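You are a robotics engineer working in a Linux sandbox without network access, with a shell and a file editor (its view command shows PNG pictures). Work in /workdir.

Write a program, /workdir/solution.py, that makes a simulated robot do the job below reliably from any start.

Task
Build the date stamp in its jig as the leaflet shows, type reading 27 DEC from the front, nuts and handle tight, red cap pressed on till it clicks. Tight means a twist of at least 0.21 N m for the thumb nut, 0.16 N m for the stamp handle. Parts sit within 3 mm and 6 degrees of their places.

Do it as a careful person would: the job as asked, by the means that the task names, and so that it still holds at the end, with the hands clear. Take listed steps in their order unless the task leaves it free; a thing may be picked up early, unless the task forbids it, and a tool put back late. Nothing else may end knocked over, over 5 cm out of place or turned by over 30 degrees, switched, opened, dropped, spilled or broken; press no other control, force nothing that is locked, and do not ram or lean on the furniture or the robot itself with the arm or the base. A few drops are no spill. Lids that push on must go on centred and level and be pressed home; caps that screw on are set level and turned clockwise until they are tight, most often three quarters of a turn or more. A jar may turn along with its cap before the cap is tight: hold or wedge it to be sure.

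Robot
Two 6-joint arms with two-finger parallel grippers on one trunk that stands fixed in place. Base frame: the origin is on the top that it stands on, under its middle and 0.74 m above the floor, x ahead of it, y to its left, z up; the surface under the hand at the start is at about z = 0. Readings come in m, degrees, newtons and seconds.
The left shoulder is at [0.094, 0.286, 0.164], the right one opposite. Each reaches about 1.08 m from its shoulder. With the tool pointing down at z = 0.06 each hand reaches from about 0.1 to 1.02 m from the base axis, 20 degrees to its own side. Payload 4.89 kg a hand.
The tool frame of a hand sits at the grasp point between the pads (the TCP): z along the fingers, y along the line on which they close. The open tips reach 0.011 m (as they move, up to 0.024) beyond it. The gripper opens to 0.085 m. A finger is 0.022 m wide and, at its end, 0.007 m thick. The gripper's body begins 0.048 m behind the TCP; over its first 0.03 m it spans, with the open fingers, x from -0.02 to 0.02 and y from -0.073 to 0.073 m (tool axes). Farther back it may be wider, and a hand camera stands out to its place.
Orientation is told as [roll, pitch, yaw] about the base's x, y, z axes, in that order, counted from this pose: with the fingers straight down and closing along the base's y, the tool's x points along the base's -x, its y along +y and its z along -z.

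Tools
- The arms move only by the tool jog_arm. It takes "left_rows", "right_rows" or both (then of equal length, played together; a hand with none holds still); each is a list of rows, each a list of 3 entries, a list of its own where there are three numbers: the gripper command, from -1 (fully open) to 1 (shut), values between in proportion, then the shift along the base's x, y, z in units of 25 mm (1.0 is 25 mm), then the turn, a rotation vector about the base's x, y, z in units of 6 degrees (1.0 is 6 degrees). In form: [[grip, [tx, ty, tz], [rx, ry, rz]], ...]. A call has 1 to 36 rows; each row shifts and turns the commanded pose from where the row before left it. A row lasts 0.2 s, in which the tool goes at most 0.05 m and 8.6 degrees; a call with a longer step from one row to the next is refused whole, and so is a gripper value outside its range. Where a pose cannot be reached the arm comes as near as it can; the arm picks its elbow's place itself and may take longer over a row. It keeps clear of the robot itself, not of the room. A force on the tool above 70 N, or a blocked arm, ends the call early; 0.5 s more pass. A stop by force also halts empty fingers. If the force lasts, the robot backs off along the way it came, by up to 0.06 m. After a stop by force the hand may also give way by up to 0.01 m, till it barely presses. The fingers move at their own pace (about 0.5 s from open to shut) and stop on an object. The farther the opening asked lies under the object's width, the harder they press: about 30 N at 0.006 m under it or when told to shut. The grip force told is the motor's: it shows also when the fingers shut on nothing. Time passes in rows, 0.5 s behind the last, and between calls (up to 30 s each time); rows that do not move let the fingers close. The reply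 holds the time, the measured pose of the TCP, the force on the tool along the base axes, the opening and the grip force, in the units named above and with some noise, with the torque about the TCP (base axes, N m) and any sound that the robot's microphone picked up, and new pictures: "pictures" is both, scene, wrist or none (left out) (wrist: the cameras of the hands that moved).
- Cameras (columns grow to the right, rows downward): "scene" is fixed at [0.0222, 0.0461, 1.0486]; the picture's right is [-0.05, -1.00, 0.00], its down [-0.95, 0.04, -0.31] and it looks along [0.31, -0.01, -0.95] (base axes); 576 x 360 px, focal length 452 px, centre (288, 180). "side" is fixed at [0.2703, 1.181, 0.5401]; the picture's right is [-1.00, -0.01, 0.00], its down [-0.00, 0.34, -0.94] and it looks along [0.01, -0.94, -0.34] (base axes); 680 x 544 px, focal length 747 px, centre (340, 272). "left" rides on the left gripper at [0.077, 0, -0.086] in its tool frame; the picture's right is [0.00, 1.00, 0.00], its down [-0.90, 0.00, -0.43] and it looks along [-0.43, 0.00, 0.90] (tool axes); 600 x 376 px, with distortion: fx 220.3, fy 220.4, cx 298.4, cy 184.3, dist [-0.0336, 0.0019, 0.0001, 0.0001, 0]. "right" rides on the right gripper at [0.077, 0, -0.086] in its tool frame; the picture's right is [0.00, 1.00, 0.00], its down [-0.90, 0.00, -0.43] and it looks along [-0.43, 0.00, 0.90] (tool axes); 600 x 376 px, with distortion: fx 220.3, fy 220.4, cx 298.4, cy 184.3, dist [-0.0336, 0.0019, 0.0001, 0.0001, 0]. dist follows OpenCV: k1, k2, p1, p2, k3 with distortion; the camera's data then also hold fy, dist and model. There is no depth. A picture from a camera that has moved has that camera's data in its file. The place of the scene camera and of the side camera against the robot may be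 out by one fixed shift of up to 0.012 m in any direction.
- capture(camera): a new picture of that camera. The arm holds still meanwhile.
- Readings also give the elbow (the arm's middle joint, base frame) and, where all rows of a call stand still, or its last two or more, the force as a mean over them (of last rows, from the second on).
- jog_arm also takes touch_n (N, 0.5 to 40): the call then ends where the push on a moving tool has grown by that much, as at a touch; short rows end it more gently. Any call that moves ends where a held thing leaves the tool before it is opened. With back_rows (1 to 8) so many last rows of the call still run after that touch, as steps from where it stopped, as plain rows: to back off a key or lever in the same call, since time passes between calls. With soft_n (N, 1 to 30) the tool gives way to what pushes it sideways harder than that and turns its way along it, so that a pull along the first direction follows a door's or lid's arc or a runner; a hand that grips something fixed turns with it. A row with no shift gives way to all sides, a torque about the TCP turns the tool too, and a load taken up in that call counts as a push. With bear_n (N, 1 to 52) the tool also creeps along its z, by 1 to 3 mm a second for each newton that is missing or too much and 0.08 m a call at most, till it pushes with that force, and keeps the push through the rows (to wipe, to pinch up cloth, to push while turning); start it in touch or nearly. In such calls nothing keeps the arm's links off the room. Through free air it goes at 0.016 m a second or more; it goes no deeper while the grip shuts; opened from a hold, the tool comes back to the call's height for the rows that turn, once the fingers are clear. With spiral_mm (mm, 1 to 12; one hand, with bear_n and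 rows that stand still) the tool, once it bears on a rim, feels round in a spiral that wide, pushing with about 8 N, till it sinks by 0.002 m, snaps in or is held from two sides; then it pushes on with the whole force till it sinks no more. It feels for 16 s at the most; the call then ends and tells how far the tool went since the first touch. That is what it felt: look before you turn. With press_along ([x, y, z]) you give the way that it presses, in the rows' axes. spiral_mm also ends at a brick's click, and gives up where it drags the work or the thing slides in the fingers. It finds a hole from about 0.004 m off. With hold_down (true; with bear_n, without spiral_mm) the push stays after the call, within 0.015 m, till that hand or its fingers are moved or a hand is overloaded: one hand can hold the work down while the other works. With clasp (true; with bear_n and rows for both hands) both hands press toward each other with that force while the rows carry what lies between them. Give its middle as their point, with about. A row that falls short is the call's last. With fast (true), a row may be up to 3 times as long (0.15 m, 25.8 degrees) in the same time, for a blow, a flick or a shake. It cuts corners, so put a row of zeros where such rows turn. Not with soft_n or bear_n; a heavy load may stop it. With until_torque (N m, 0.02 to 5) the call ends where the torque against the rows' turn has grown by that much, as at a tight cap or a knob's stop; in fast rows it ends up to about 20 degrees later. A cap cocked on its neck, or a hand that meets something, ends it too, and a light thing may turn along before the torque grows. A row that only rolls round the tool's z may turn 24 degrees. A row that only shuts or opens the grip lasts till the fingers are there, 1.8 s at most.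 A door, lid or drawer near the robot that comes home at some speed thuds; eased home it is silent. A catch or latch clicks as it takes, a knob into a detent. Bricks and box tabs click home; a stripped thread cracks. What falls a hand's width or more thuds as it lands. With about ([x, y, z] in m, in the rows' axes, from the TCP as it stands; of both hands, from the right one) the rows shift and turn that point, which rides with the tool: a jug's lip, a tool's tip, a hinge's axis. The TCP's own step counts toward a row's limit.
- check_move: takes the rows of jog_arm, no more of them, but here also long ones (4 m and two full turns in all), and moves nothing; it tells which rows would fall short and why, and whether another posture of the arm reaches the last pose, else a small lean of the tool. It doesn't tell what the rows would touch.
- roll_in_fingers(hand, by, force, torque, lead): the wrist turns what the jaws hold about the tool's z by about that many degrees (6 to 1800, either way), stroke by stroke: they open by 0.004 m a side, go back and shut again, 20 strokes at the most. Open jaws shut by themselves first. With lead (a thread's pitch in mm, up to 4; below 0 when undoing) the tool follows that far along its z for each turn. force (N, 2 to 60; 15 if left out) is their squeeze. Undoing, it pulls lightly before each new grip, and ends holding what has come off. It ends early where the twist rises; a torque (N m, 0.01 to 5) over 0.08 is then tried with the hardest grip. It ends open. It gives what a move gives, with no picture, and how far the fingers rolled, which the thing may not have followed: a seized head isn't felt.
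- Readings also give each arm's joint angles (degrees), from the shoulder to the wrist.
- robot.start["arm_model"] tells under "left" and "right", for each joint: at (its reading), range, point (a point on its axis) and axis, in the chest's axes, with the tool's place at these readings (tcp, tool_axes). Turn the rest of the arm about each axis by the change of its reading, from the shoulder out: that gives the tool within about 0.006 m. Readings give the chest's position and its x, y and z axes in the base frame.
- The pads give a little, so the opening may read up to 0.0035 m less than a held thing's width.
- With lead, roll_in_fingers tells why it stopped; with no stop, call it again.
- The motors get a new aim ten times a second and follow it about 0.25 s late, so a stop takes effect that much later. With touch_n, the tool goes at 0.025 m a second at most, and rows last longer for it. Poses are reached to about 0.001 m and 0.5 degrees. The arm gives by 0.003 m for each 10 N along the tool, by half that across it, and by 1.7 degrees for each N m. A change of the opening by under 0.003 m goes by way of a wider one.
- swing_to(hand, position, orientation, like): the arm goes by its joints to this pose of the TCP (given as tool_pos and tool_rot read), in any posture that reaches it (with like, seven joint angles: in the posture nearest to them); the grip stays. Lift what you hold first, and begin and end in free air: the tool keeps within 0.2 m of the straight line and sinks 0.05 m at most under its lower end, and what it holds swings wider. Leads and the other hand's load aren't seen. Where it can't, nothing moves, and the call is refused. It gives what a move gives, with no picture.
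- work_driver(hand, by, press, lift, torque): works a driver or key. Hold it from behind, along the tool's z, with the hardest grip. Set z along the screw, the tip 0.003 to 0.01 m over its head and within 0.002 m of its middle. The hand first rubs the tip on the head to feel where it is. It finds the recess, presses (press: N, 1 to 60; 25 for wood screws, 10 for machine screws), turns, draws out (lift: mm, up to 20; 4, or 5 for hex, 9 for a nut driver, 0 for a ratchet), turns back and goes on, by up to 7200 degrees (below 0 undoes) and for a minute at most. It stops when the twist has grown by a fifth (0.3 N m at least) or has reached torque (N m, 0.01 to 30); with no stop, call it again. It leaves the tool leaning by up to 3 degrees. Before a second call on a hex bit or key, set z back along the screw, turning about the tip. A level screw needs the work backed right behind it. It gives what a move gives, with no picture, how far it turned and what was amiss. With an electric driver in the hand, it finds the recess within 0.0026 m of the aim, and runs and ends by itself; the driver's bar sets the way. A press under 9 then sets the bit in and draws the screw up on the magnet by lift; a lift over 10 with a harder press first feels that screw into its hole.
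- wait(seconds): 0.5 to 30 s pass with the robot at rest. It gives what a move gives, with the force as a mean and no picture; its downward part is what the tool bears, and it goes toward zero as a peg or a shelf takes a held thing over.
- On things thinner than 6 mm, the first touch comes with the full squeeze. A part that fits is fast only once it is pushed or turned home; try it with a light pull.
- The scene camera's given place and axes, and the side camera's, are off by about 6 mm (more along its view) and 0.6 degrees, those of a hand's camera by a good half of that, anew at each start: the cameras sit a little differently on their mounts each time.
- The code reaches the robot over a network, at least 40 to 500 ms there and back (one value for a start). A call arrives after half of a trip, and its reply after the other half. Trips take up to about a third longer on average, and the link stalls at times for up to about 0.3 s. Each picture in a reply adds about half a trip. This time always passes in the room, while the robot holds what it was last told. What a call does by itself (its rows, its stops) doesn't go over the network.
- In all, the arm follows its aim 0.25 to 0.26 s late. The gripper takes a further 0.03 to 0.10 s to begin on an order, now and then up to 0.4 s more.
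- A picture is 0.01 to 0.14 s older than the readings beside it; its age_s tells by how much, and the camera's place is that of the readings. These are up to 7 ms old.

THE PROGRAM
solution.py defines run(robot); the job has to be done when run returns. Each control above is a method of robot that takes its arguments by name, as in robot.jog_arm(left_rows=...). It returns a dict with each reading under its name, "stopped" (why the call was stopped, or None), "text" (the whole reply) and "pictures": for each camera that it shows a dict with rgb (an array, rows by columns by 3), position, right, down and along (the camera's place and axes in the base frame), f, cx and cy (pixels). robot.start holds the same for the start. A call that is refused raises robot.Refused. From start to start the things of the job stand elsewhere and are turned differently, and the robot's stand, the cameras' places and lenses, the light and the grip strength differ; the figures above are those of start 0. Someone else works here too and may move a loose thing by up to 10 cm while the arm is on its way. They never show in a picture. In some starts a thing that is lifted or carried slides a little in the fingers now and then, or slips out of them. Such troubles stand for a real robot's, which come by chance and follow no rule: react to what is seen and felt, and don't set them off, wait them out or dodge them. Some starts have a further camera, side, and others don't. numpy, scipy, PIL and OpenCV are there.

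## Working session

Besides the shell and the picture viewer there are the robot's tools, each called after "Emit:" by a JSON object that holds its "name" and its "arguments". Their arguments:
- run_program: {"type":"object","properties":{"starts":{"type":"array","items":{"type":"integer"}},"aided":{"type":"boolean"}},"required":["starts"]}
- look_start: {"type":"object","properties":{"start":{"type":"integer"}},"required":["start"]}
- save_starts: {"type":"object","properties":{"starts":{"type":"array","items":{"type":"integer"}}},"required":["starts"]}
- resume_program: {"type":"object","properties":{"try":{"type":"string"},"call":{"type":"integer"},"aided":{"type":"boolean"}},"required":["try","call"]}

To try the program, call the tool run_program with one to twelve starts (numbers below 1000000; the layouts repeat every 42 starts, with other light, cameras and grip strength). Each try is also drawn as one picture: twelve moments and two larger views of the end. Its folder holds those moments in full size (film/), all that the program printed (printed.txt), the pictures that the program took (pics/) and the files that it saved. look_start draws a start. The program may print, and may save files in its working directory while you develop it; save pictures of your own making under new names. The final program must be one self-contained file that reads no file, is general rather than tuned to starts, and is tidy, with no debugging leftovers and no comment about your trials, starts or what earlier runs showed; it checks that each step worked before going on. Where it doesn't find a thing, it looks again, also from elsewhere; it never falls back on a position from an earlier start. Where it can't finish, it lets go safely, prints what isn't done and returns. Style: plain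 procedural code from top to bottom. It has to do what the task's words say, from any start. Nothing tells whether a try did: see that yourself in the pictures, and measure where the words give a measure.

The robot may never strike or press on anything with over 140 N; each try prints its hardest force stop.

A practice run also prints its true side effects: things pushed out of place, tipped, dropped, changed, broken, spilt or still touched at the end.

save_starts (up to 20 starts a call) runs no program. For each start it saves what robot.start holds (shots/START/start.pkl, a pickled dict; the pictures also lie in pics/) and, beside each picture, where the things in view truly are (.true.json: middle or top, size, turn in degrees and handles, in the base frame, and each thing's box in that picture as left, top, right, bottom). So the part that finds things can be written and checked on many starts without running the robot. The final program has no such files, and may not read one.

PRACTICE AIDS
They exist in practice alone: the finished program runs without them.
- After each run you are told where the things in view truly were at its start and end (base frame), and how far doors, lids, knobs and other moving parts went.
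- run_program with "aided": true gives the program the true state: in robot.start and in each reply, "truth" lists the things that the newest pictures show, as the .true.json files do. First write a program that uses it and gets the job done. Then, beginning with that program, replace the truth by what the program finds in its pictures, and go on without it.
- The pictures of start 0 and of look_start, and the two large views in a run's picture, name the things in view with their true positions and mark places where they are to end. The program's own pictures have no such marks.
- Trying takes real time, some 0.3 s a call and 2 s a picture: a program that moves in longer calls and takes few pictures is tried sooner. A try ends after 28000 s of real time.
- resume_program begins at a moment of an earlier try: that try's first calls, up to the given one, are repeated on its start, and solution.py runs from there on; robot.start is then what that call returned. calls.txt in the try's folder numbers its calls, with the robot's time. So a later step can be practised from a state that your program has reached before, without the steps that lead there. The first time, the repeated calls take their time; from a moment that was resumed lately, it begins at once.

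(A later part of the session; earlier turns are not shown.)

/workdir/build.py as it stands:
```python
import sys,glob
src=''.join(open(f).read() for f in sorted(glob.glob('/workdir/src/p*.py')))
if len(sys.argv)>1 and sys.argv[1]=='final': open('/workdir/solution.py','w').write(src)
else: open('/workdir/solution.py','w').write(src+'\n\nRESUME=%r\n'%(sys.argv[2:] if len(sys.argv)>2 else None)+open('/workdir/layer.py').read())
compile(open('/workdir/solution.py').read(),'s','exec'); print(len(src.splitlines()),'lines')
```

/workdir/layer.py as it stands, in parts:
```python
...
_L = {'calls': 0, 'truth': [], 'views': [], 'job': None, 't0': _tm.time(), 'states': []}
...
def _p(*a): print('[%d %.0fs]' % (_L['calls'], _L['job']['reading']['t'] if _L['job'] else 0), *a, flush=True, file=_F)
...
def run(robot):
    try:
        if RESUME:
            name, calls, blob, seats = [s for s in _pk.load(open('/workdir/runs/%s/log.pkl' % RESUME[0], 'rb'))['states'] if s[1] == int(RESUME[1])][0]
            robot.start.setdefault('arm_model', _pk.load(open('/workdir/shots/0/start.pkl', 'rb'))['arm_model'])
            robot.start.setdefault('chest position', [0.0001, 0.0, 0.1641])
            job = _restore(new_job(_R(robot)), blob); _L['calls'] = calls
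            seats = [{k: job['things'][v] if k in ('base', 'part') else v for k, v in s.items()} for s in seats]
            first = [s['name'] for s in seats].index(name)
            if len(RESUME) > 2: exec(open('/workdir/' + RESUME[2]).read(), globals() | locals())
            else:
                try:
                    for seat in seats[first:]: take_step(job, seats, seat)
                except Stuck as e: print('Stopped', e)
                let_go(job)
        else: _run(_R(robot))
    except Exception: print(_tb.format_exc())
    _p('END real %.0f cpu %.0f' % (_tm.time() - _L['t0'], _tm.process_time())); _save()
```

Emit:
{"name": "run_program", "arguments": {"starts": [26,0,1,3], "aided": true}}

```text
start 26: the program ran to its end; ended at 887 s after 602 calls; force stops 0; side effects: none; picture: runs/017_start26/film.png
truly, at the start (base frame, m): type block letter c middle [0.347, 0.336, 0.026], turned -97.0 degrees; type block seven middle [0.27, 0.159, 0.02], turned 75.0 degrees; type block letter e middle [0.334, 0.222, 0.026], turned -97.0 degrees; type block two middle [0.367, 0.409, 0.02], turned -153.0 degrees; type block letter d middle [0.398, 0.253, 0.026], turned -97.0 degrees; stamp top plate middle [0.47, -0.098, 0.011], turned 67.0 degrees; thumb nut middle [0.343, -0.155, 0.016], turned 59.0 degrees; thumb nut middle [0.33, -0.205, 0.016], turned -90.0 degrees; stamp handle middle [0.33, -0.265, 0.045], turned -90.0 degrees; red handle cap middle [0.33, -0.323, 0.016], turned -90.0 degrees; date stamp leaflet middle [0.639, -0.216, 0.133], turned -92.0 degrees; type block letter n middle [0.403, 0.291, 0.026], turned -97.0 degrees; stamp frame middle [0.36, 0.045, 0.048], turned -90.0 degrees; green staff t-shirt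 middle [0.607, 0.193, 0.044]; blue stamp jig middle [0.36, 0.045, 0.014], turned -90.0 degrees; type block one middle [0.339, 0.26, 0.026], turned -97.0 degrees
truly, at the end (base frame, m): type block letter c middle [0.36, -0.009, 0.034], turned -90.0 degrees; type block seven middle [0.36, 0.073, 0.034], turned -90.0 degrees; type block letter e middle [0.36, 0.015, 0.034], turned -90.0 degrees; type block two middle [0.36, 0.098, 0.034], turned -90.0 degrees; type block letter d middle [0.36, 0.04, 0.034], turned -89.0 degrees; stamp top plate middle [0.36, 0.044, 0.064], turned 91.0 degrees; thumb nut middle [0.36, 0.127, 0.069], turned 156.0 degrees; thumb nut middle [0.36, -0.037, 0.069], turned 98.0 degrees; stamp handle middle [0.36, 0.044, 0.099], turned 130.0 degrees; red handle cap middle [0.36, 0.044, 0.136], turned -34.0 degrees; type block letter n middle [0.402, 0.291, 0.026], turned -97.0 degrees; type block one middle [0.338, 0.26, 0.026], turned -97.0 degrees; type case middle [0.37, 0.275, 0.013], turned -97.0 degrees; stamp parts board middle [0.36, -0.235, 0.011], turned -90.0 degrees; type block five middle [0.393, 0.215, 0.026], turned -97.0 degrees; date stamp leaflet middle [0.639, -0.216, 0.133], turned -92.0 degrees
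type block 2: fitted
type block 7: fitted
type block D: fitted
type block E: fitted
type block C: fitted
top plate: fitted
left thumb nut: fitted
right thumb nut: the nut slipped out of the fingers; looking again
right thumb nut: fitted
handle: fitted
red cap: fitted

start 0: the program ran to its end; ended at 954 s after 673 calls; force stops 0; side effects: none; picture: runs/017_start0/film.png
truly, at the start (base frame, m): type block letter c middle [0.296, 0.345, 0.026], turned -93.0 degrees; type block seven middle [0.431, 0.27, 0.02], turned 138.0 degrees; type block letter e middle [0.29, 0.231, 0.026], turned -93.0 degrees; type block two middle [0.234, 0.059, 0.02], turned 138.0 degrees; type block letter d middle [0.352, 0.266, 0.026], turned -93.0 degrees; stamp top plate middle [0.4, -0.268, 0.02], turned 112.0 degrees; thumb nut middle [0.283, -0.116, 0.012], turned -118.0 degrees; thumb nut middle [0.28, -0.209, 0.016], turned -92.0 degrees; stamp handle middle [0.286, -0.32, 0.045], turned -42.0 degrees; red handle cap middle [0.292, -0.413, 0.008], turned -31.0 degrees; date stamp leaflet middle [0.565, -0.192, 0.133], turned -89.0 degrees; type block letter n middle [0.354, 0.304, 0.026], turned -93.0 degrees; green staff t-shirt middle [0.557, 0.193, 0.044]; type block five middle [0.35, 0.228, 0.026], turned -93.0 degrees; type case middle [0.323, 0.287, 0.013], turned -93.0 degrees; type block one middle [0.292, 0.269, 0.026], turned -93.0 degrees
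truly, at the end (base frame, m): type block letter c middle [0.31, -0.008, 0.034], turned -90.0 degrees; type block seven middle [0.31, 0.073, 0.034], turned -90.0 degrees; type block letter e middle [0.31, 0.016, 0.034], turned -90.0 degrees; type block two middle [0.309, 0.097, 0.034], turned -90.0 degrees; type block letter d middle [0.31, 0.039, 0.034], turned -90.0 degrees; stamp top plate middle [0.31, 0.045, 0.064], turned -90.0 degrees; thumb nut middle [0.31, -0.038, 0.069], turned -116.0 degrees; thumb nut middle [0.31, 0.126, 0.069], turned 84.0 degrees; stamp handle middle [0.31, 0.045, 0.099], turned -170.0 degrees; red handle cap middle [0.31, 0.045, 0.136], turned 33.0 degrees; type block letter n middle [0.354, 0.304, 0.026], turned -93.0 degrees; date stamp leaflet middle [0.565, -0.192, 0.133], turned -89.0 degrees; type block one middle [0.292, 0.269, 0.026], turned -93.0 degrees; type case middle [0.323, 0.287, 0.013], turned -93.0 degrees; type block five middle [0.35, 0.228, 0.026], turned -93.0 degrees; stamp parts board middle [0.309, -0.24, 0.011], turned -92.0 degrees
type block 2: fitted
type block 7: fitted
type block D: fitted
type block E: fitted
type block C: fitted
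top plate: fitted
left thumb nut: fitted
right thumb nut: fitted
handle: fitted
red cap: fitted

start 1: the program ran to its end; ended at 944 s after 639 calls; force stops 0; side effects: none; picture: runs/017_start1/film.png
truly, at the start (base frame, m): type block letter c middle [0.296, 0.344, 0.026], turned -88.0 degrees; type block seven middle [0.209, 0.185, 0.02], turned -9.0 degrees; type block letter e middle [0.3, 0.23, 0.026], turned -88.0 degrees; type block two middle [0.364, 0.385, 0.02], turned -77.0 degrees; type block letter d middle [0.359, 0.27, 0.026], turned -88.0 degrees; stamp top plate middle [0.405, -0.057, 0.011], turned -81.0 degrees; thumb nut middle [0.267, -0.118, 0.016], turned -30.0 degrees; thumb nut middle [0.278, -0.201, 0.016], turned -90.0 degrees; stamp handle middle [0.278, -0.261, 0.045], turned -90.0 degrees; red handle cap middle [0.234, -0.414, 0.008], turned -63.0 degrees; date stamp leaflet middle [0.582, -0.268, 0.133], turned -96.0 degrees; type block letter n middle [0.357, 0.308, 0.026], turned -88.0 degrees; green staff t-shirt middle [0.557, 0.193, 0.044]; type case middle [0.328, 0.288, 0.013], turned -88.0 degrees; type block five middle [0.36, 0.232, 0.026], turned -88.0 degrees; type block one middle [0.299, 0.268, 0.026], turned -88.0 degrees
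truly, at the end (base frame, m): type block letter c middle [0.309, -0.007, 0.034], turned -90.0 degrees; type block seven middle [0.31, 0.075, 0.034], turned -90.0 degrees; type block letter e middle [0.309, 0.017, 0.034], turned -90.0 degrees; type block two middle [0.309, 0.099, 0.034], turned -90.0 degrees; type block letter d middle [0.31, 0.041, 0.034], turned -90.0 degrees; stamp top plate middle [0.31, 0.046, 0.064], turned -90.0 degrees; thumb nut middle [0.31, 0.128, 0.069], turned 126.0 degrees; thumb nut middle [0.31, -0.036, 0.069], turned -48.0 degrees; stamp handle middle [0.31, 0.046, 0.099], turned 130.0 degrees; red handle cap middle [0.31, 0.046, 0.136], turned -52.0 degrees; type block letter n middle [0.356, 0.307, 0.026], turned -88.0 degrees; date stamp leaflet middle [0.582, -0.268, 0.133], turned -96.0 degrees; type case middle [0.327, 0.287, 0.013], turned -88.0 degrees; type block one middle [0.297, 0.267, 0.026], turned -88.0 degrees; type block five middle [0.359, 0.231, 0.026], turned -88.0 degrees; stamp parts board middle [0.308, -0.231, 0.011], turned -90.0 degrees
type block 2: fitted
type block 7: fitted
type block D: fitted
type block E: fitted
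type block C: fitted
top plate: fitted
left thumb nut: fitted
right thumb nut: fitted
handle: fitted
red cap: fitted

start 3: the program ran to its end; ended at 1175 s after 629 calls; force stops 0; side effects: none; picture: runs/017_start3/film.png
truly, at the start (base frame, m): type block letter c middle [0.315, 0.36, 0.026], turned -93.0 degrees; type block seven middle [0.215, 0.031, 0.02], turned -174.0 degrees; type block letter e middle [0.308, 0.246, 0.026], turned -93.0 degrees; type block two middle [0.21, 0.297, 0.02], turned 8.0 degrees; type block letter d middle [0.322, 0.195, 0.02], turned 12.0 degrees; stamp top plate middle [0.215, -0.254, 0.011], turned -91.0 degrees; thumb nut middle [0.28, -0.147, 0.016], turned -90.0 degrees; thumb nut middle [0.28, -0.205, 0.016], turned -90.0 degrees; stamp handle middle [0.28, -0.265, 0.045], turned -90.0 degrees; red handle cap middle [0.28, -0.323, 0.016], turned -90.0 degrees; date stamp leaflet middle [0.569, -0.194, 0.133], turned -99.0 degrees; green staff t-shirt middle [0.557, 0.193, 0.044]; type block letter n middle [0.372, 0.319, 0.026], turned -93.0 degrees; type block five middle [0.368, 0.243, 0.026], turned -93.0 degrees; type case middle [0.341, 0.301, 0.013], turned -93.0 degrees; type block one middle [0.31, 0.284, 0.026], turned -93.0 degrees
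truly, at the end (base frame, m): type block letter c middle [0.311, -0.009, 0.034], turned -90.0 degrees; type block seven middle [0.31, 0.074, 0.034], turned -90.0 degrees; type block letter e middle [0.31, 0.015, 0.034], turned -90.0 degrees; type block two middle [0.31, 0.097, 0.034], turned -90.0 degrees; type block letter d middle [0.31, 0.04, 0.034], turned -90.0 degrees; stamp top plate middle [0.31, 0.045, 0.064], turned -90.0 degrees; thumb nut middle [0.31, 0.127, 0.069], turned 86.0 degrees; thumb nut middle [0.31, -0.037, 0.069], turned 23.0 degrees; stamp handle middle [0.31, 0.045, 0.099], turned 127.0 degrees; red handle cap middle [0.31, 0.045, 0.136], turned -77.0 degrees; type block letter n middle [0.372, 0.319, 0.026], turned -93.0 degrees; type block one middle [0.31, 0.284, 0.026], turned -93.0 degrees; type case middle [0.341, 0.301, 0.013], turned -93.0 degrees; date stamp leaflet middle [0.569, -0.194, 0.133], turned -99.0 degrees; type block five middle [0.367, 0.243, 0.026], turned -93.0 degrees; stamp parts board middle [0.31, -0.235, 0.011], turned -90.0 degrees
type block 2: fitted
type block 7: fitted
type block D: fitted
type block E: fitted
type block C: fitted
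top plate: fitted
left thumb nut: fitted
right thumb nut: fitted
handle: fitted
red cap: fitted
```

View /workdir/runs/017_start3/film.png

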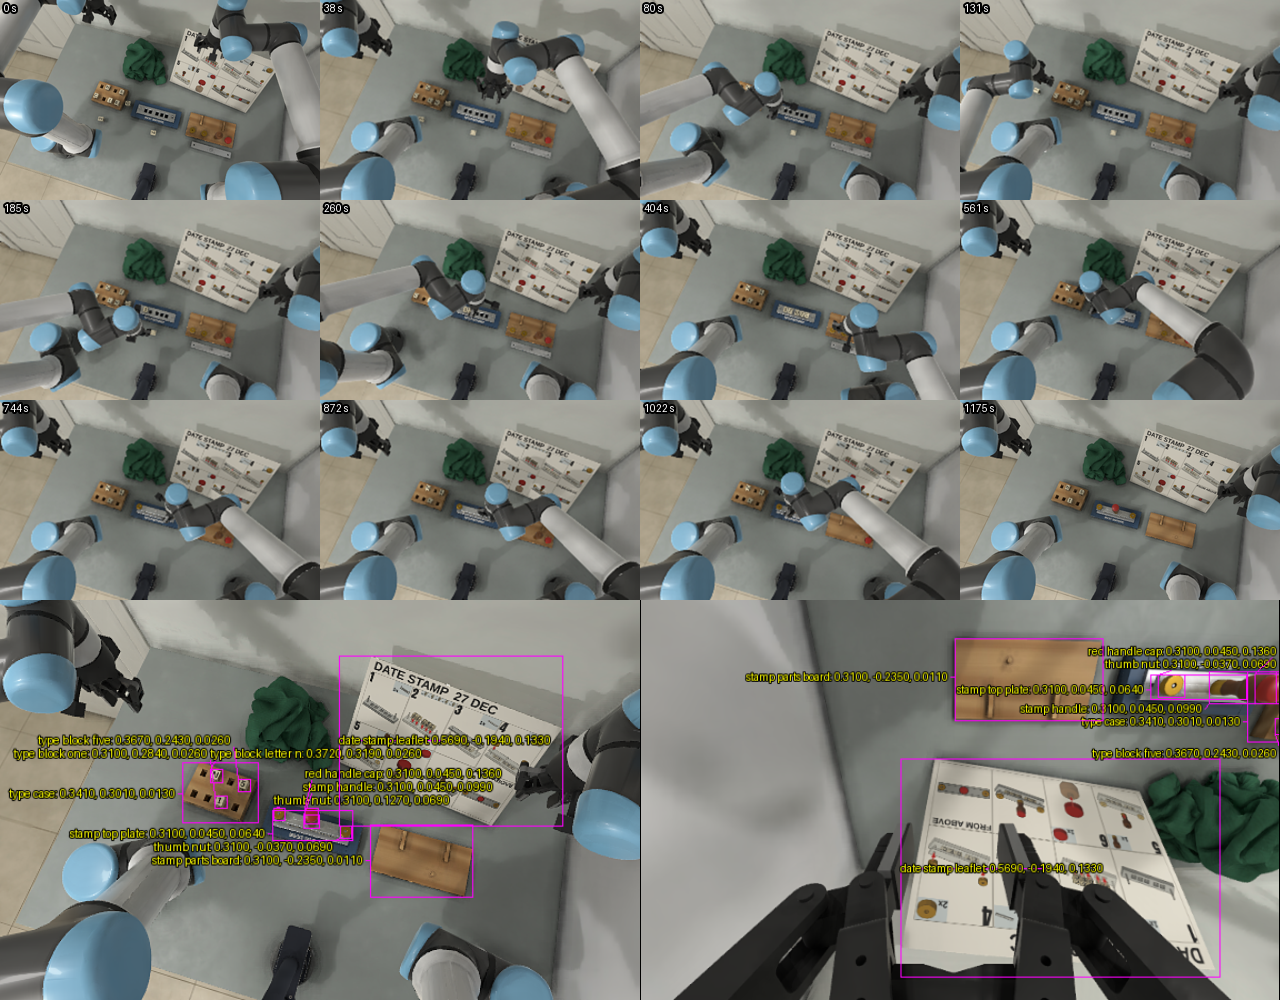

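```bash
cd /workdir; grep -v "settle\|  aim\|  load\|started\|plan cpu\| sight\|confirm\|free_roll" runs/017_start3/log.txt | sed -n '/step left thumb/,$p' | sed 's/stopped in row//; s/(right hand): //; s/the force on the tool changed by as much as/touch/' | cut -c1-190 ; tail -qn1 runs/017*/log.txt; grep -c "short:" runs/017*/log.txt; grep -h "roll_in" runs/017*/log.txt | awk '{print $NF}' | tr '\n' ' '; du -sh runs; df -h . | tail -1
```

```text
[308 495s] ==== step left thumb nut real 356 cpu 30
[308 495s] == install left thumb nut
[324 519s]  grasp width 28.0 in_hand [-0.2  0.  28.9]
[341 549s]    stop jog_arm {'touch_n': 4}  8 touch  heard None F [-0.5, -0.1, -0.1] Tz -0.03 z 96.5  
[341 551s]  lower_onto True
[363 629s]  run_down 4.8 z 92.5
[372 639s]  sits_right v[73, 74] True [1.1 1.7 0. ]  ERR [-0.6  0.1  0.2] tilt 0
[372 639s] ==== step right thumb nut real 538 cpu 32
[372 639s] == install right thumb nut
[386 660s]  grasp width 26.2 in_hand [ 0.6  0.  29.2]
[395 674s]    stop jog_arm {'touch_n': 4}  8 touch  heard None F [0.4, -0.1, 0.4] Tz 0.0 z 97.0  
[395 677s]  lower_onto True
[417 757s]  run_down 5.0 z 92.2
[426 767s]  sits_right v[80, 81] True [0.5 1.  0. ]  ERR [0.3 0.4 0.5] tilt 0
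[426 767s] ==== step handle real 730 cpu 34
[426 767s] == install left thumb nut
[442 791s]  grasp width 26.1 in_hand [-0.1  0.  28.4]
[447 804s]    stop jog_arm {'until_torque': 0.08}  25 (left hand): the torque grew by the amount asked; the com heard None F [0.1, 0.1, 0.8] Tz -0.04 z 90.3  
[447 810s]  run_down 2.8 z 90.3
[448 810s]    stop roll_in_fingers {'hand': 'left', 'by': 540, 'lead': 1.0, 'torque': 0.28} the twist at the wrist rose to the torque asked for heard None F [0.5, -0.2, 0.4] Tz -0.03 z 90.3 
[448 822s]  tighten True
[457 832s]  sits_right v[85, 86] True [ 1.  -0.6  0. ]  ERR [ 0.7 -0.5  0.5] tilt 0
[457 832s] == install right thumb nut
[474 860s]  grasp width 27.6 in_hand [ 0.7  0.  30. ]
[479 874s]    stop jog_arm {'until_torque': 0.08}  5 the torque grew by the amount asked; the com heard None F [-0.6, -0.3, -0.3] Tz -0.07 z 92.3  
[479 876s]  run_down 3.3 z 92.3
[480 876s]    stop roll_in_fingers {'hand': 'right', 'by': 540, 'lead': 1.0, 'torque': 0.28} the twist at the wrist rose to the torque asked for heard None F [0.4, -0.2, 0.5] Tz 0.01 z 91.7 
[480 893s]  tighten True
[489 903s]  sits_right v[90, 91] True [0.6 0.5 0. ]  ERR [-0.3  0.9  0.5] tilt 0
[489 903s] == install left thumb nut
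[505 928s]  grasp width 27.8 in_hand [-0.2  0.  28.4]
[506 928s]    stop jog_arm {'until_torque': 0.08}  4 (left hand): the torque grew by the amount asked; the comm heard None F [-0.5, -0.5, -0.2] Tz -0.04 z 90.6  
[506 930s]  run_down 2.5 z 90.6
[507 930s]    stop roll_in_fingers {'hand': 'left', 'by': 540, 'lead': 1.0, 'torque': 0.28} the twist at the wrist rose to the torque asked for heard None F [0.0, 0.1, 0.1] Tz -0.02 z 90.5  
[507 940s]  tighten True
[516 950s]  sits_right v[95, 96] True [ 0.5 -0.7  0. ]  ERR [0.4 0.6 0.5] tilt 0
[516 950s] == install handle
[532 974s]  grasp width 33.6 in_hand [ 0.8  0.  68. ]
[541 991s]    stop jog_arm {'touch_n': 4}  4 touch  heard None F [-0.7, 0.3, 0.9] Tz 0.03 z 143.4  
[542 993s]    stop jog_arm {'bear_n': 8, 'spiral_mm': 3}  3 it sank and bears again, or is held from two heard None F [0.5, -0.6, -0.4] Tz 0.02 z 135.8  
[542 997s]  lower_onto True
[560 1056s]    stop jog_arm {'until_torque': 0.08}  18 the torque grew by the amount asked; the co heard None F [1.3, 1.4, 0.7] Tz -0.12 z 131.1  
[560 1060s]  run_down 8.9 z 131.1
[561 1060s]    stop roll_in_fingers {'hand': 'right', 'by': 540, 'lead': 1.25, 'torque': 0.22} the twist at the wrist rose to the torque asked for heard None F [0.3, 0.1, 0.4] Tz 0.01 z 131.
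[561 1072s]  tighten True
[569 1080s]  sits_right v[102, 103] True [0. 1. 0.]  ERR [ 0.  -0.1 -0.7] tilt 0
[569 1080s] ==== step red cap real 1100 cpu 40
[569 1080s] == install red cap
[583 1102s]  grasp width 31.6 in_hand [-7.6 -0.  26.4]
[588 1109s]    stop jog_arm {'touch_n': 4}  14 touch heard None F [-0.5, -0.8, 0.7] Tz 0.01 z 27.4  
[591 1117s]  set_down [ 345.2 -428.9   56.5] cpu 0.2
[605 1137s]  grasp width 31.8 in_hand [-0.4  0.  26.1]
[615 1152s]    stop jog_arm {'touch_n': 4}  7 touch  heard None F [0.7, 0.4, 1.2] Tz 0.01 z 155.3  
[615 1155s]  lower_onto True
[616 1155s]    stop jog_arm {'bear_n': 16} None heard snap F [-2.6, -3.2, 15.0] Tz -0.02 z 154.1  
[616 1157s]  press_home True
[625 1168s]  sits_right v[112, 113] True [ 0.2 -0.7  0. ]  ERR [ 0.  -0.1  0.5] tilt 0
[629 1175s] END real 1185 cpu 43
[673 954s] END real 1044 cpu 41
[639 944s] END real 1073 cpu 46
[602 886s] END real 987 cpu 37
[629 1175s] END real 1185 cpu 43
runs/017_start0/log.txt:0
runs/017_start1/log.txt:0
runs/017_start26/log.txt:0
runs/017_start3/log.txt:0
11.0 211.0 1.0 1.0 11.0 149.0 29.0 1.0 21.0 163.0 1.0 2.0 11.0 170.0 1.0 2.0 1015M	runs
/dev/vda        252G  2.6G   79G   4% /
```

```bash
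cd /workdir; python3 - <<'EOF'
s=open('layer.py').read()
s=s.replace("""_p('END real %.0f cpu %.0f' % (_tm.time() - _L['t0'], _tm.process_time()))""","""import resource; _p('END real %.0f cpu %.0f rss %d' % (_tm.time() - _L['t0'], _tm.process_time(), resource.getrusage(0).ru_maxrss // 1000))""")
open('layer.py','w').write(s)
EOF
python3 build.py; cat > sl.sh <<'EOF'
#!/bin/bash
# short log: sl.sh run [from-pattern]
grep -v "settle\|  aim\|started\|free_roll\|shift \[0. 0. 0.\]" /workdir/runs/$1/log.txt | sed -n "/${2:-.}/,\$p" | sed 's/stopped in row//; s/ hand): /)/; s/the force on the tool changed by as much as/touch/; s/heard None//; s/would fall short//; s/the torque grew by the amount asked/snug/' | cut -c1-${3:-180}
EOF
chmod +x sl.sh; rm -rf runs/01[0-4]*/pics runs/00*/pics
```

```text
1749 lines
```

Emit:
{"name": "run_program", "arguments": {"starts": [44,46,75,79,80,69,77,62], "aided": true}}

```text
start 44: the program ran to its end; ended at 1102 s after 745 calls; force stops 0; side effects: none; picture: runs/018_start44/film.png
truly, at the start (base frame, m): type block letter c middle [0.184, 0.242, 0.026], turned -85.0 degrees; type block seven middle [0.126, 0.11, 0.02], turned 119.0 degrees; type block letter e middle [0.194, 0.128, 0.026], turned -85.0 degrees; type block two middle [0.206, 0.312, 0.02], turned -36.0 degrees; type block letter d middle [0.251, 0.172, 0.026], turned -85.0 degrees; stamp top plate middle [0.334, -0.192, 0.011], turned 107.0 degrees; thumb nut middle [0.16, -0.234, 0.016], turned -85.0 degrees; thumb nut middle [0.165, -0.292, 0.016], turned -85.0 degrees; stamp handle middle [0.171, -0.352, 0.045], turned -85.0 degrees; red handle cap middle [0.15, -0.488, 0.008], turned 61.0 degrees; green staff t-shirt middle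 [0.457, 0.093, 0.044]; date stamp leaflet middle [0.501, -0.327, 0.133], turned -91.0 degrees; type block five middle [0.254, 0.134, 0.026], turned -85.0 degrees; type block letter n middle [0.247, 0.209, 0.026], turned -85.0 degrees; type case middle [0.219, 0.188, 0.013], turned -85.0 degrees; type block one middle [0.191, 0.166, 0.026], turned -85.0 degrees
truly, at the end (base frame, m): type block letter c middle [0.21, -0.108, 0.034], turned -90.0 degrees; type block seven middle [0.21, -0.026, 0.034], turned -90.0 degrees; type block letter e middle [0.21, -0.084, 0.034], turned -90.0 degrees; type block two middle [0.21, -0.002, 0.034], turned -90.0 degrees; type block letter d middle [0.21, -0.06, 0.034], turned -90.0 degrees; stamp top plate middle [0.21, -0.054, 0.064], turned -90.0 degrees; thumb nut middle [0.21, 0.027, 0.069], turned 9.0 degrees; thumb nut middle [0.211, -0.137, 0.069], turned -99.0 degrees; stamp handle middle [0.21, -0.054, 0.099], turned -116.0 degrees; red handle cap middle [0.15, -0.488, 0.008], turned 61.0 degrees; date stamp leaflet middle [0.501, -0.327, 0.133], turned -91.0 degrees; stamp parts board middle [0.198, -0.319, 0.011], turned -85.0 degrees; type block letter n middle [0.247, 0.209, 0.026], turned -85.0 degrees; type case middle [0.219, 0.188, 0.013], turned -85.0 degrees; type block five middle [0.254, 0.134, 0.026], turned -85.0 degrees; type block one middle [0.191, 0.166, 0.026], turned -85.0 degrees
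type block 2: fitted
type block 7: fitted
type block D: fitted
type block E: fitted
type block C: fitted
top plate: fitted
left thumb nut: fitted
right thumb nut: fitted
handle: fitted
red cap: the cap is not where it was; looking again
red cap: the cap is not where it was; looking again
red cap: the cap is not where it was; looking again
red cap: the cap is not where it was; looking again
red cap: the cap is not where it was; looking again
red cap: the cap is not where it was; looking again
red cap: the cap is not where it was; looking again
red cap: the cap is not where it was; looking again
red cap: the cap is not where it was; looking again
red cap: the cap is not where it was; looking again
red cap: the cap is not where it was; looking again
red cap: the cap is not where it was; looking again
red cap: the cap is not where it was; looking again
red cap: the cap is not where it was; looking again
Stopped: a part would not go to its place. Not done: red cap.

start 46: the program ran to its end; ended at 1234 s after 854 calls; force stops 0; side effects: none; picture: runs/018_start46/film.png
truly, at the start (base frame, m): type block letter c middle [0.171, 0.376, 0.026], turned -84.0 degrees; type block seven middle [0.104, 0.061, 0.02], turned 72.0 degrees; type block letter e middle [0.184, 0.263, 0.026], turned -84.0 degrees; type block two middle [0.286, 0.16, 0.02], turned 134.0 degrees; type block letter d middle [0.239, 0.307, 0.026], turned -84.0 degrees; stamp top plate middle [0.284, -0.294, 0.017], turned -51.0 degrees; thumb nut middle [0.174, -0.161, 0.016], turned -125.0 degrees; thumb nut middle [0.167, -0.218, 0.016], turned -48.0 degrees; stamp handle middle [0.18, -0.272, 0.045], turned -91.0 degrees; red handle cap middle [0.178, -0.33, 0.016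], turned -91.0 degrees; light switch rocker middle [0.636, 0.5, 0.453], turned to 7.0 degrees (shut -7.0, open 7.0); date stamp leaflet middle [0.5, -0.183, 0.133], turned -88.0 degrees; green staff t-shirt middle [0.457, 0.193, 0.044]; stamp frame middle [0.21, 0.045, 0.048], turned -90.0 degrees; blue stamp jig middle [0.21, 0.045, 0.014], turned -90.0 degrees; door lever middle [0.676, 0.861, 0.281], turned to -0.0 degrees (shut 0.0, open 40.0)
truly, at the end (base frame, m): type block letter c middle [0.21, -0.009, 0.034], turned -90.0 degrees; type block seven middle [0.21, 0.073, 0.034], turned -90.0 degrees; type block letter e middle [0.21, 0.015, 0.034], turned -90.0 degrees; type block two middle [0.209, 0.097, 0.034], turned -90.0 degrees; type block letter d middle [0.21, 0.039, 0.034], turned -90.0 degrees; stamp top plate middle [0.21, 0.044, 0.064], turned 90.0 degrees; thumb nut middle [0.21, 0.126, 0.069], turned 137.0 degrees; thumb nut middle [0.21, -0.038, 0.069], turned -37.0 degrees; stamp handle middle [0.21, 0.044, 0.099], turned -87.0 degrees; red handle cap middle [0.21, 0.044, 0.136], turned 95.0 degrees; light switch rocker middle [0.636, 0.5, 0.453], turned to 7.0 degrees (shut -7.0, open 7.0); date stamp leaflet middle [0.5, -0.183, 0.133], turned -88.0 degrees; type block letter n middle [0.235, 0.345, 0.026], turned -84.0 degrees; type block five middle [0.243, 0.269, 0.026], turned -84.0 degrees; type case middle [0.207, 0.322, 0.013], turned -83.0 degrees; green staff t-shirt middle [0.457, 0.193, 0.044]
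truly, parts that move: light switch rocker turns from -7 (shut) to 7 (open) degrees: 7 at the start, 7 to 7 on the way, 7 at the end; door lever turns from 0 (shut) to 40 (open) degrees: -0 at the start, -0 to -0 on the way, -0 at the end
type block 2: fitted
type block 7: fitted
type block D: fitted
type block E: fitted
type block C: fitted
top plate: fitted
left thumb nut: fitted
right thumb nut: the nut slipped out of the fingers; looking again
right thumb nut: the nut slipped out of the fingers; looking again
right thumb nut: fitted
handle: fitted
red cap: fitted

start 75: the program ran to its end; ended at 1120 s after 714 calls; force stops 0; side effects: none; picture: runs/018_start75/film.png
truly, at the start (base frame, m): type block letter c middle [0.285, 0.328, 0.026], turned -80.0 degrees; type block seven middle [0.241, 0.258, 0.02], turned 86.0 degrees; type block letter e middle [0.305, 0.216, 0.026], turned -80.0 degrees; type block two middle [0.102, 0.29, 0.02], turned 115.0 degrees; type block letter d middle [0.357, 0.264, 0.026], turned -80.0 degrees; stamp top plate middle [0.189, -0.117, 0.011], turned -122.0 degrees; thumb nut middle [0.28, -0.147, 0.016], turned -90.0 degrees; thumb nut middle [0.28, -0.205, 0.016], turned -90.0 degrees; stamp handle middle [0.295, -0.265, 0.045], turned 41.0 degrees; red handle cap middle [0.155, -0.349, 0.008], turned -117.0 degrees; date stamp leaflet middle [0.558, -0.183, 0.133], turned -91.0 degrees; type block letter n middle [0.351, 0.301, 0.026], turned -80.0 degrees; green staff t-shirt middle [0.557, 0.193, 0.044]; type block five middle [0.364, 0.226, 0.026], turned -80.0 degrees; type case middle [0.325, 0.277, 0.013], turned -80.0 degrees; type block one middle [0.298, 0.253, 0.026], turned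 -80.0 degrees
truly, at the end (base frame, m): type block letter c middle [0.31, -0.008, 0.034], turned -90.0 degrees; type block seven middle [0.309, 0.074, 0.034], turned -90.0 degrees; type block letter e middle [0.309, 0.015, 0.034], turned -90.0 degrees; type block two middle [0.309, 0.098, 0.034], turned -90.0 degrees; type block letter d middle [0.309, 0.04, 0.034], turned -90.0 degrees; stamp top plate middle [0.309, 0.045, 0.064], turned -90.0 degrees; thumb nut middle [0.309, 0.127, 0.069], turned 28.0 degrees; thumb nut middle [0.31, -0.037, 0.069], turned -37.0 degrees; stamp handle middle [0.309, 0.045, 0.099], turned -118.0 degrees; red handle cap middle [0.309, 0.045, 0.136], turned -10.0 degrees; type block letter n middle [0.35, 0.301, 0.026], turned -80.0 degrees; date stamp leaflet middle [0.558, -0.183, 0.133], turned -91.0 degrees; type case middle [0.324, 0.277, 0.013], turned -80.0 degrees; type block one middle [0.298, 0.253, 0.026], turned -80.0 degrees; type block five middle [0.364, 0.226, 0.026], turned -80.0 degrees; stamp parts board middle [0.31, -0.235, 0.011], turned -90.0 degrees
type block 2: fitted
type block 7: fitted
type block D: fitted
type block E: fitted
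type block C: fitted
top plate: fitted
left thumb nut: fitted
right thumb nut: fitted
handle: fitted
red cap: fitted

start 79: the program ran to its end; ended at 647 s after 589 calls; force stops 0; side effects: none; picture: runs/018_start79/film.png
truly, at the start (base frame, m): type block letter c middle [0.226, 0.364, 0.026], turned -100.0 degrees; type block seven middle [0.108, 0.248, 0.02], turned -55.0 degrees; type block letter e middle [0.206, 0.252, 0.026], turned -100.0 degrees; type block two middle [0.333, 0.057, 0.02], turned -75.0 degrees; type block letter d middle [0.272, 0.279, 0.026], turned -100.0 degrees; stamp top plate middle [0.123, -0.27, 0.011], turned -85.0 degrees; thumb nut middle [0.185, -0.132, 0.016], turned -162.0 degrees; thumb nut middle [0.18, -0.205, 0.016], turned -90.0 degrees; stamp handle middle [0.18, -0.265, 0.045], turned -90.0 degrees; red handle cap middle [0.18, -0.323, 0.016], turned -90.0 degrees; green staff t-shirt middle [0.457, 0.193, 0.044]; stamp frame middle [0.21, 0.045, 0.048], turned -90.0 degrees; door lever middle [0.676, 0.861, 0.281], turned to -0.0 degrees (shut 0.0, open 40.0); blue stamp jig middle [0.21, 0.045, 0.014], turned -90.0 degrees; type block five middle [0.265, 0.242, 0.026], turned -100.0 degrees; date stamp leaflet middle [0.472, -0.282, 0.133], turned -84.0 degrees
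truly, at the end (base frame, m): type block letter c middle [0.21, -0.009, 0.034], turned -90.0 degrees; type block seven middle [0.21, 0.074, 0.034], turned -90.0 degrees; type block letter e middle [0.21, 0.015, 0.034], turned -91.0 degrees; type block two middle [0.21, 0.098, 0.034], turned -90.0 degrees; type block letter d middle [0.209, 0.039, 0.034], turned -90.0 degrees; stamp top plate middle [0.292, -0.332, 0.025], turned -86.0 degrees; thumb nut middle [0.25, -0.206, 0.016], turned -128.0 degrees; thumb nut middle [0.286, -0.267, 0.016], turned -56.0 degrees; stamp handle middle [0.318, -0.32, 0.045], turned -51.0 degrees; red handle cap middle [0.352, -0.368, 0.016], turned -56.0 degrees; date stamp leaflet middle [0.554, -0.273, 0.133], turned -90.0 degrees; type block letter n middle [0.278, 0.316, 0.026], turned -100.0 degrees; stamp parts board middle [0.326, -0.279, 0.011], turned -56.0 degrees; type case middle [0.245, 0.303, 0.013], turned -100.0 degrees; type block one middle [0.212, 0.289, 0.026], turned -100.0 degrees; type block five middle [0.265, 0.241, 0.026], turned -100.0 degrees
truly, parts that move: door lever turns from 0 (shut) to 40 (open) degrees: -0 at the start, -0 to -0 on the way, -0 at the end
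type block 2: fitted
type block 7: fitted
type block D: fitted
type block E: fitted
type block C: fitted
top plate: the fingers met something on the way to the plate; looking again
top plate: the fingers met something on the way to the plate; looking again
top plate: the fingers met something on the way to the plate; looking again
top plate: the fingers met something on the way to the plate; looking again
top plate: the fingers met something on the way to the plate; looking again
top plate: the fingers met something on the way to the plate; looking again
top plate: the fingers met something on the way to the plate; looking again
top plate: the fingers met something on the way to the plate; looking again
top plate: the fingers met something on the way to the plate; looking again
top plate: the fingers met something on the way to the plate; looking again
Stopped: there is no place to put the plate down. Not done: top plate, left thumb nut, right thumb nut, handle, red cap.

start 80: the program ran to its end; ended at 232 s after 148 calls; force stops 0; side effects: none; picture: runs/018_start80/film.png
truly, at the start (base frame, m): type block letter c middle [0.18, 0.297, 0.026], turned -90.0 degrees; type block seven middle [0.316, 0.264, 0.02], turned -18.0 degrees; type block letter e middle [0.18, 0.183, 0.026], turned -90.0 degrees; type block two middle [0.229, 0.137, 0.012], turned -79.0 degrees; type block letter d middle [0.24, 0.221, 0.026], turned -90.0 degrees; stamp top plate middle [0.316, -0.301, 0.015], turned 114.0 degrees; thumb nut middle [0.178, -0.211, 0.016], turned -177.0 degrees; thumb nut middle [0.18, -0.255, 0.016], turned -90.0 degrees; stamp handle middle [0.18, -0.315, 0.045], turned -90.0 degrees; red handle cap middle [0.19,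 -0.364, 0.016], turned 178.0 degrees; date stamp leaflet middle [0.491, -0.262, 0.133], turned -88.0 degrees; green staff t-shirt middle [0.457, 0.143, 0.044]; type block letter n middle [0.24, 0.259, 0.026], turned -90.0 degrees; type block five middle [0.24, 0.183, 0.026], turned -90.0 degrees; type case middle [0.21, 0.24, 0.013], turned -90.0 degrees; type block one middle [0.18, 0.221, 0.026], turned -90.0 degrees
truly, at the end (base frame, m): type block letter c middle [0.18, 0.297, 0.026], turned -90.0 degrees; type block seven middle [0.316, 0.264, 0.02], turned -18.0 degrees; type block letter e middle [0.18, 0.183, 0.026], turned -90.0 degrees; type block two middle [0.229, 0.137, 0.012], turned -79.0 degrees; type block letter d middle [0.24, 0.221, 0.026], turned -90.0 degrees; stamp top plate middle [0.316, -0.301, 0.015], turned 114.0 degrees; thumb nut middle [0.178, -0.211, 0.016], turned -177.0 degrees; thumb nut middle [0.18, -0.255, 0.016], turned -90.0 degrees; stamp handle middle [0.18, -0.315, 0.045], turned -90.0 degrees; red handle cap middle [0.19, -0.364, 0.016], turned 178.0 degrees; date stamp leaflet middle [0.491, -0.262, 0.133], turned -88.0 degrees; type block letter n middle [0.24, 0.259, 0.026], turned -90.0 degrees; stamp parts board middle [0.21, -0.285, 0.011], turned -90.0 degrees; type case middle [0.21, 0.24, 0.013], turned -90.0 degrees; green staff t-shirt middle [0.457, 0.143, 0.044]; type block five middle [0.24, 0.183, 0.026], turned -90.0 degrees
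Stopped: a part would not go to its place. Not done: type block 2, type block 7, type block D, type block E, type block C, top plate, left thumb nut, right thumb nut, handle, red cap.

start 69: the program ran to its end; ended at 520 s after 353 calls; force stops 0; side effects: none; picture: runs/018_start69/film.png
truly, at the start (base frame, m): type block letter c middle [0.206, 0.282, 0.026], turned -69.0 degrees; type block seven middle [0.128, 0.116, 0.02], turned -163.0 degrees; type block letter e middle [0.246, 0.175, 0.026], turned -69.0 degrees; type block two middle [0.36, 0.03, 0.02], turned -41.0 degrees; type block letter d middle [0.289, 0.232, 0.026], turned -69.0 degrees; stamp top plate middle [0.148, -0.266, 0.011], turned 66.0 degrees; thumb nut middle [0.235, -0.213, 0.012], turned 57.0 degrees; thumb nut middle [0.23, -0.305, 0.016], turned -90.0 degrees; stamp handle middle [0.23, -0.365, 0.045], turned -90.0 degrees; red handle cap middle [0.204, -0.492, 0.008], turned -170.0 degrees; date stamp leaflet middle [0.532, -0.309, 0.133], turned -92.0 degrees; green staff t-shirt middle [0.507, 0.093, 0.044]; stamp frame middle [0.26, -0.055, 0.048], turned -90.0 degrees; type block five middle [0.302, 0.196, 0.026], turned -69.0 degrees; blue stamp jig middle [0.26, -0.055, 0.014], turned -90.0 degrees; type block letter n middle [0.275, 0.267, 0.026], turned -69.0 degrees
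truly, at the end (base frame, m): type block letter c middle [0.261, -0.107, 0.034], turned -91.0 degrees; type block seven middle [0.26, -0.026, 0.034], turned -90.0 degrees; type block letter e middle [0.26, -0.084, 0.034], turned -90.0 degrees; type block two middle [0.261, -0.001, 0.034], turned -90.0 degrees; type block letter d middle [0.26, -0.059, 0.034], turned -90.0 degrees; stamp top plate middle [0.148, -0.266, 0.011], turned 66.0 degrees; thumb nut middle [0.235, -0.213, 0.012], turned 57.0 degrees; thumb nut middle [0.23, -0.305, 0.016], turned -90.0 degrees; stamp handle middle [0.23, -0.365, 0.045], turned -90.0 degrees; red handle cap middle [0.204, -0.492, 0.008], turned -170.0 degrees; date stamp leaflet middle [0.532, -0.309, 0.133], turned -92.0 degrees; type block letter n middle [0.275, 0.268, 0.026], turned -69.0 degrees; stamp parts board middle [0.26, -0.335, 0.011], turned -90.0 degrees; type block five middle [0.302, 0.196, 0.026], turned -69.0 degrees; type case middle [0.254, 0.239, 0.013], turned -69.0 degrees; type block one middle [0.233, 0.211, 0.026], turned -69.0 degrees
type block 2: fitted
type block 7: fitted
type block D: fitted
type block E: fitted
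type block C: fitted
Stopped: a part would not go to its place. Not done: type block E, top plate, left thumb nut, right thumb nut, handle, red cap.

start 77: the program ran to its end; ended at 269 s after 148 calls; force stops 0; side effects: none; picture: runs/018_start77/film.png
truly, at the start (base frame, m): type block letter c middle [0.33, 0.247, 0.026], turned -90.0 degrees; type block seven middle [0.269, 0.12, 0.02], turned 171.0 degrees; type block letter e middle [0.33, 0.133, 0.026], turned -90.0 degrees; type block two middle [0.465, 0.154, 0.01], turned -159.0 degrees; type block letter d middle [0.39, 0.171, 0.026], turned -90.0 degrees; stamp top plate middle [0.488, -0.174, 0.011], turned 73.0 degrees; thumb nut middle [0.338, -0.222, 0.016], turned -153.0 degrees; thumb nut middle [0.33, -0.305, 0.016], turned -90.0 degrees; stamp handle middle [0.33, -0.365, 0.045], turned -90.0 degrees; date stamp leaflet middle [0.644, -0.333, 0.133], turned -91.0 degrees; green staff t-shirt middle [0.607, 0.093, 0.044]; type block letter n middle [0.39, 0.209, 0.026], turned -90.0 degrees; stamp parts board middle [0.36, -0.335, 0.011], turned -90.0 degrees; type block five middle [0.39, 0.133, 0.026], turned -90.0 degrees; type case middle [0.36, 0.19, 0.013], turned -90.0 degrees; type block one middle [0.33, 0.171, 0.026], turned -90.0 degrees
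truly, at the end (base frame, m): type block letter c middle [0.33, 0.247, 0.026], turned -90.0 degrees; type block seven middle [0.269, 0.12, 0.02], turned 171.0 degrees; type block letter e middle [0.33, 0.133, 0.026], turned -90.0 degrees; type block two middle [0.465, 0.154, 0.01], turned -159.0 degrees; type block letter d middle [0.39, 0.171, 0.026], turned -90.0 degrees; stamp top plate middle [0.488, -0.174, 0.011], turned 73.0 degrees; thumb nut middle [0.338, -0.222, 0.016], turned -153.0 degrees; thumb nut middle [0.33, -0.305, 0.016], turned -90.0 degrees; stamp handle middle [0.33, -0.365, 0.045], turned -90.0 degrees; red handle cap middle [0.343, -0.461, 0.012], turned 92.0 degrees; stamp parts board middle [0.36, -0.335, 0.011], turned -90.0 degrees; date stamp leaflet middle [0.644, -0.333, 0.133], turned -91.0 degrees; type block letter n middle [0.39, 0.209, 0.026], turned -90.0 degrees; type case middle [0.36, 0.19, 0.013], turned -90.0 degrees; type block one middle [0.33, 0.171, 0.026], turned -90.0 degrees; light switch rocker middle [0.785, 0.4, 0.453], turned to 7.0 degrees (shut -7.0, open 7.0)
truly, parts that move: light switch rocker turns from -7 (shut) to 7 (open) degrees: 7 at the start, 7 to 7 on the way, 7 at the end
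Stopped: a part would not go to its place. Not done: type block 2, type block 7, type block D, type block E, type block C, top plate, left thumb nut, right thumb nut, handle, red cap.

start 62: the program ran to its end; ended at 1054 s after 747 calls; force stops 0; side effects: none; picture: runs/018_start62/film.png
truly, at the start (base frame, m): type block letter c middle [0.23, 0.297, 0.026], turned -90.0 degrees; type block seven middle [0.366, 0.29, 0.02], turned 179.0 degrees; type block letter e middle [0.23, 0.183, 0.026], turned -90.0 degrees; type block two middle [0.35, 0.105, 0.02], turned -131.0 degrees; type block letter d middle [0.29, 0.221, 0.026], turned -90.0 degrees; stamp top plate middle [0.363, -0.302, 0.015], turned -125.0 degrees; thumb nut middle [0.236, -0.161, 0.009], turned 180.0 degrees; thumb nut middle [0.23, -0.255, 0.016], turned -90.0 degrees; stamp handle middle [0.23, -0.315, 0.045], turned -90.0 degrees; red handle cap middle [0.268, -0.434, 0.008], turned -175.0 degrees; date stamp leaflet middle [0.553, -0.301, 0.133], turned -91.0 degrees; green staff t-shirt middle [0.507, 0.143, 0.044]; stamp frame middle [0.26, -0.005, 0.048], turned -90.0 degrees; blue stamp jig middle [0.26, -0.005, 0.014], turned -90.0 degrees; stamp parts board middle [0.26, -0.285, 0.011], turned -90.0 degrees; type block letter n middle [0.29, 0.259, 0.026], turned -90.0 degrees
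truly, at the end (base frame, m): type block letter c middle [0.26, -0.057, 0.034], turned -89.0 degrees; type block seven middle [0.26, 0.025, 0.034], turned -90.0 degrees; type block letter d middle [0.26, -0.01, 0.034], turned -90.0 degrees; stamp top plate middle [0.26, -0.004, 0.064], turned -90.0 degrees; thumb nut middle [0.26, 0.077, 0.069], turned -78.0 degrees; thumb nut middle [0.26, -0.087, 0.069], turned 179.0 degrees; stamp handle middle [0.26, -0.004, 0.099], turned 138.0 degrees; red handle cap middle [0.26, -0.004, 0.136], turned -155.0 degrees; date stamp leaflet middle [0.553, -0.301, 0.133], turned -91.0 degrees; type block letter n middle [0.289, 0.259, 0.026], turned -90.0 degrees; stamp parts board middle [0.26, -0.285, 0.011], turned -90.0 degrees; type case middle [0.259, 0.24, 0.013], turned -90.0 degrees; type block one middle [0.229, 0.221, 0.026], turned -90.0 degrees; type block five middle [0.289, 0.184, 0.026], turned -90.0 degrees; green staff t-shirt middle [0.507, 0.143, 0.044]; candle rack middle [0.505, -0.265, 0.773], turned -90.0 degrees
type block 2: fitted
type block 7: fitted
type block D: fitted
type block E: fitted
type block C: fitted
top plate: fitted
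left thumb nut: fitted
right thumb nut: fitted
handle: fitted
red cap: fitted
```

```bash
cd /workdir; tail -qn1 runs/018*/log.txt; ./sl.sh 018_start79 "step top plate" 200 | head -40
```

```text
[745 1102s] END real 1170 cpu 50 rss 344
[854 1234s] END real 1255 cpu 66 rss 346
[747 1054s] END real 1131 cpu 45 rss 350
[353 519s] END real 613 cpu 135 rss 348
[714 1120s] END real 1179 cpu 48 rss 351
[148 269s] END real 343 cpu 129 rss 359
[589 647s] END real 707 cpu 83 rss 343
[148 232s] END real 255 cpu 65 rss 343
[321 377s] ==== step top plate real 359 cpu 26
[327 381s]  sits_right v[62, 63] True [0.4 0.2 0.2]  ERR [ 0.6 -0.7  0. ] tilt 0 dyaw -0.1
[327 381s]  sits_right v[62, 63] True [ 0.6 -0.4  0.2]  ERR [ 0.2 -0.1  0. ] tilt 0 dyaw -0.0
[327 381s]  sits_right v[62, 63] True [ 0.4 -0.   0. ]  ERR [0.7 0.2 0. ] tilt 0 dyaw -0.3
[327 381s]  sits_right v[62, 63] True [ 0.2 -0.4  0.3]  ERR [-0.1  0.1  0. ] tilt 0 dyaw 0.4
[327 381s]  sits_right v[62, 63] True [0.4 0.  0.1]  ERR [0.  0.1 0. ] tilt 0 dyaw -0.2
[327 381s] == install top plate
[327 381s]  plan cpu 1.9 None
[335 392s]  sight v[64, 65] plate at [ 123.6 -269.9   11.4] tilt 4 s0.78  ERR [0.6 0.1 0.4] tilt 0 dyaw -0.3 cpu 0.4
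[335 392s]  plan cpu 2.2 right direct=False plain=False w28 open40 cost17.4 lean 24 roll -141 grip [74.  -0.  27.8]
[340 405s]  confirm plate at [ 123.3 -269.9   10.5] tilt 0 s0.77  ERR [ 0.3  0.1 -0.5] tilt 0 dyaw -0.4
[344 410s]  grasp width 28.1 in_hand [-56.6   0.   57. ]
[349 418s]    stop jog_arm {'touch_n': 4}  2 (right)touch   F [0.4, 0.9, 0.4] Tz -0.03 z 53.2  
[352 422s]  set_down [ 312.3 -234.6   80.3] cpu 1.0
[352 422s]  plan cpu 0.2 right direct=True plain=True w28 open46 cost-0.3 lean 0 roll -82 grip [ 0.   0.  25.1]
[358 426s]  sight v[67, 68] plate at [ 307.7 -324.9   25.9] tilt 9 s0.70  ERR [-0.3  0.1  0.9] tilt 9 dyaw -0.1 cpu 0.4
[358 426s]  plan cpu 0.2 right direct=False plain=False w28 open46 cost7.7 lean 3 roll -86 grip [ 4.6 -0.  25.7]
[362 428s]  confirm plate at [ 307.8 -325.    26. ] tilt 9 s0.70  ERR [-0.2  0.   1. ] tilt 9 dyaw -0.1
[364 430s]    stop jog_arm {'touch_n': 6}  8 (right)touch   F [2.0, 0.0, 4.9] Tz -0.06 z 59.5  
[364 432s] grasp raised the fingers met something on the way to the plate
[374 439s] search_near cpu 2 [ 307.8 -325.    26. ] ['plate at [ 294.1 -327.3   26. ] tilt 9 s0.76']
[374 439s]  plan cpu 1.2 right direct=False plain=False w28 open46 cost10.7 lean 16 roll -98 grip [23.6 -0.  26.7]
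[380 447s]  sight v[73, 74] plate at [ 294.  -326.8   26. ] tilt 9 s0.68  ERR [0.  0.2 1. ] tilt 9 dyaw -0.1 cpu 0.4
[380 447s]  plan cpu 0.4 right direct=False plain=False w28 open46 cost9.0 lean 3 roll -84 grip [24.6 -0.  25.7]
[384 450s]  confirm plate at [ 294.1 -326.8   26. ] tilt 9 s0.69  ERR [0.1 0.2 1. ] tilt 9 dyaw -0.0
[386 451s]    stop jog_arm {'touch_n': 6}  4 (right)touch   F [-1.4, 1.0, 3.0] Tz 0.01 z 84.5  
[386 452s] grasp raised the fingers met something on the way to the plate
[395 459s] search_near cpu 2 [ 294.1 -326.8   26. ] ['plate at [ 290.1 -330.7   25.5] tilt 9 s0.76']
[395 459s]  plan cpu 1.0 right direct=False plain=False w28 open46 cost10.6 lean 16 roll 84 grip [23.6  0.  26.7]
[401 467s]  sight v[79, 80] plate at [ 290.  -330.6   25.9] tilt 9 s0.73  ERR [-0.   0.4  0.9] tilt 9 dyaw -0.1 cpu 0.4
[401 467s]  plan cpu 0.9 right direct=False plain=False w28 open46 cost10.5 lean 15 roll 85 grip [23.6  0.  26.7]
[405 470s]  confirm plate at [ 290.  -330.5   25.9] tilt 9 s0.75  ERR [-0.   0.5  0.9] tilt 9 dyaw -0.1
[407 471s]    stop jog_arm {'touch_n': 6}  2 (right)touch   F [-1.8, 1.2, 5.2] Tz 0.02 z 93.4  
[407 472s] grasp raised the fingers met something on the way to the plate
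[416 478s] search_near cpu 2 [ 290.  -330.5   25.9] ['plate at [ 290.5 -331.3   25.7] tilt 9 s0.76']
[416 478s]  plan cpu 1.0 right direct=False plain=False w28 open46 cost10.2 lean 4 roll 92 grip [43.5  0.  25.9]
[422 485s]  sight v[85, 86] plate at [ 290.2 -331.    26. ] tilt 9 s0.72  ERR [0.2 0.  1. ] tilt 9 dyaw -0.2 cpu 0.6
[422 485s]  plan cpu 1.3 right direct=False plain=False w28 open46 cost10.4 lean 15 roll 85 grip [23.6  0.  26.7]
[426 489s]  confirm plate at [ 290.3 -330.9   25.9] tilt 9 s0.75  ERR [0.3 0.1 0.9] tilt 9 dyaw -0.1
[428 490s]    stop jog_arm {'touch_n': 6}  2 (right)touch   F [-0.7, 1.2, 4.0] Tz 0.09 z 92.7  
```

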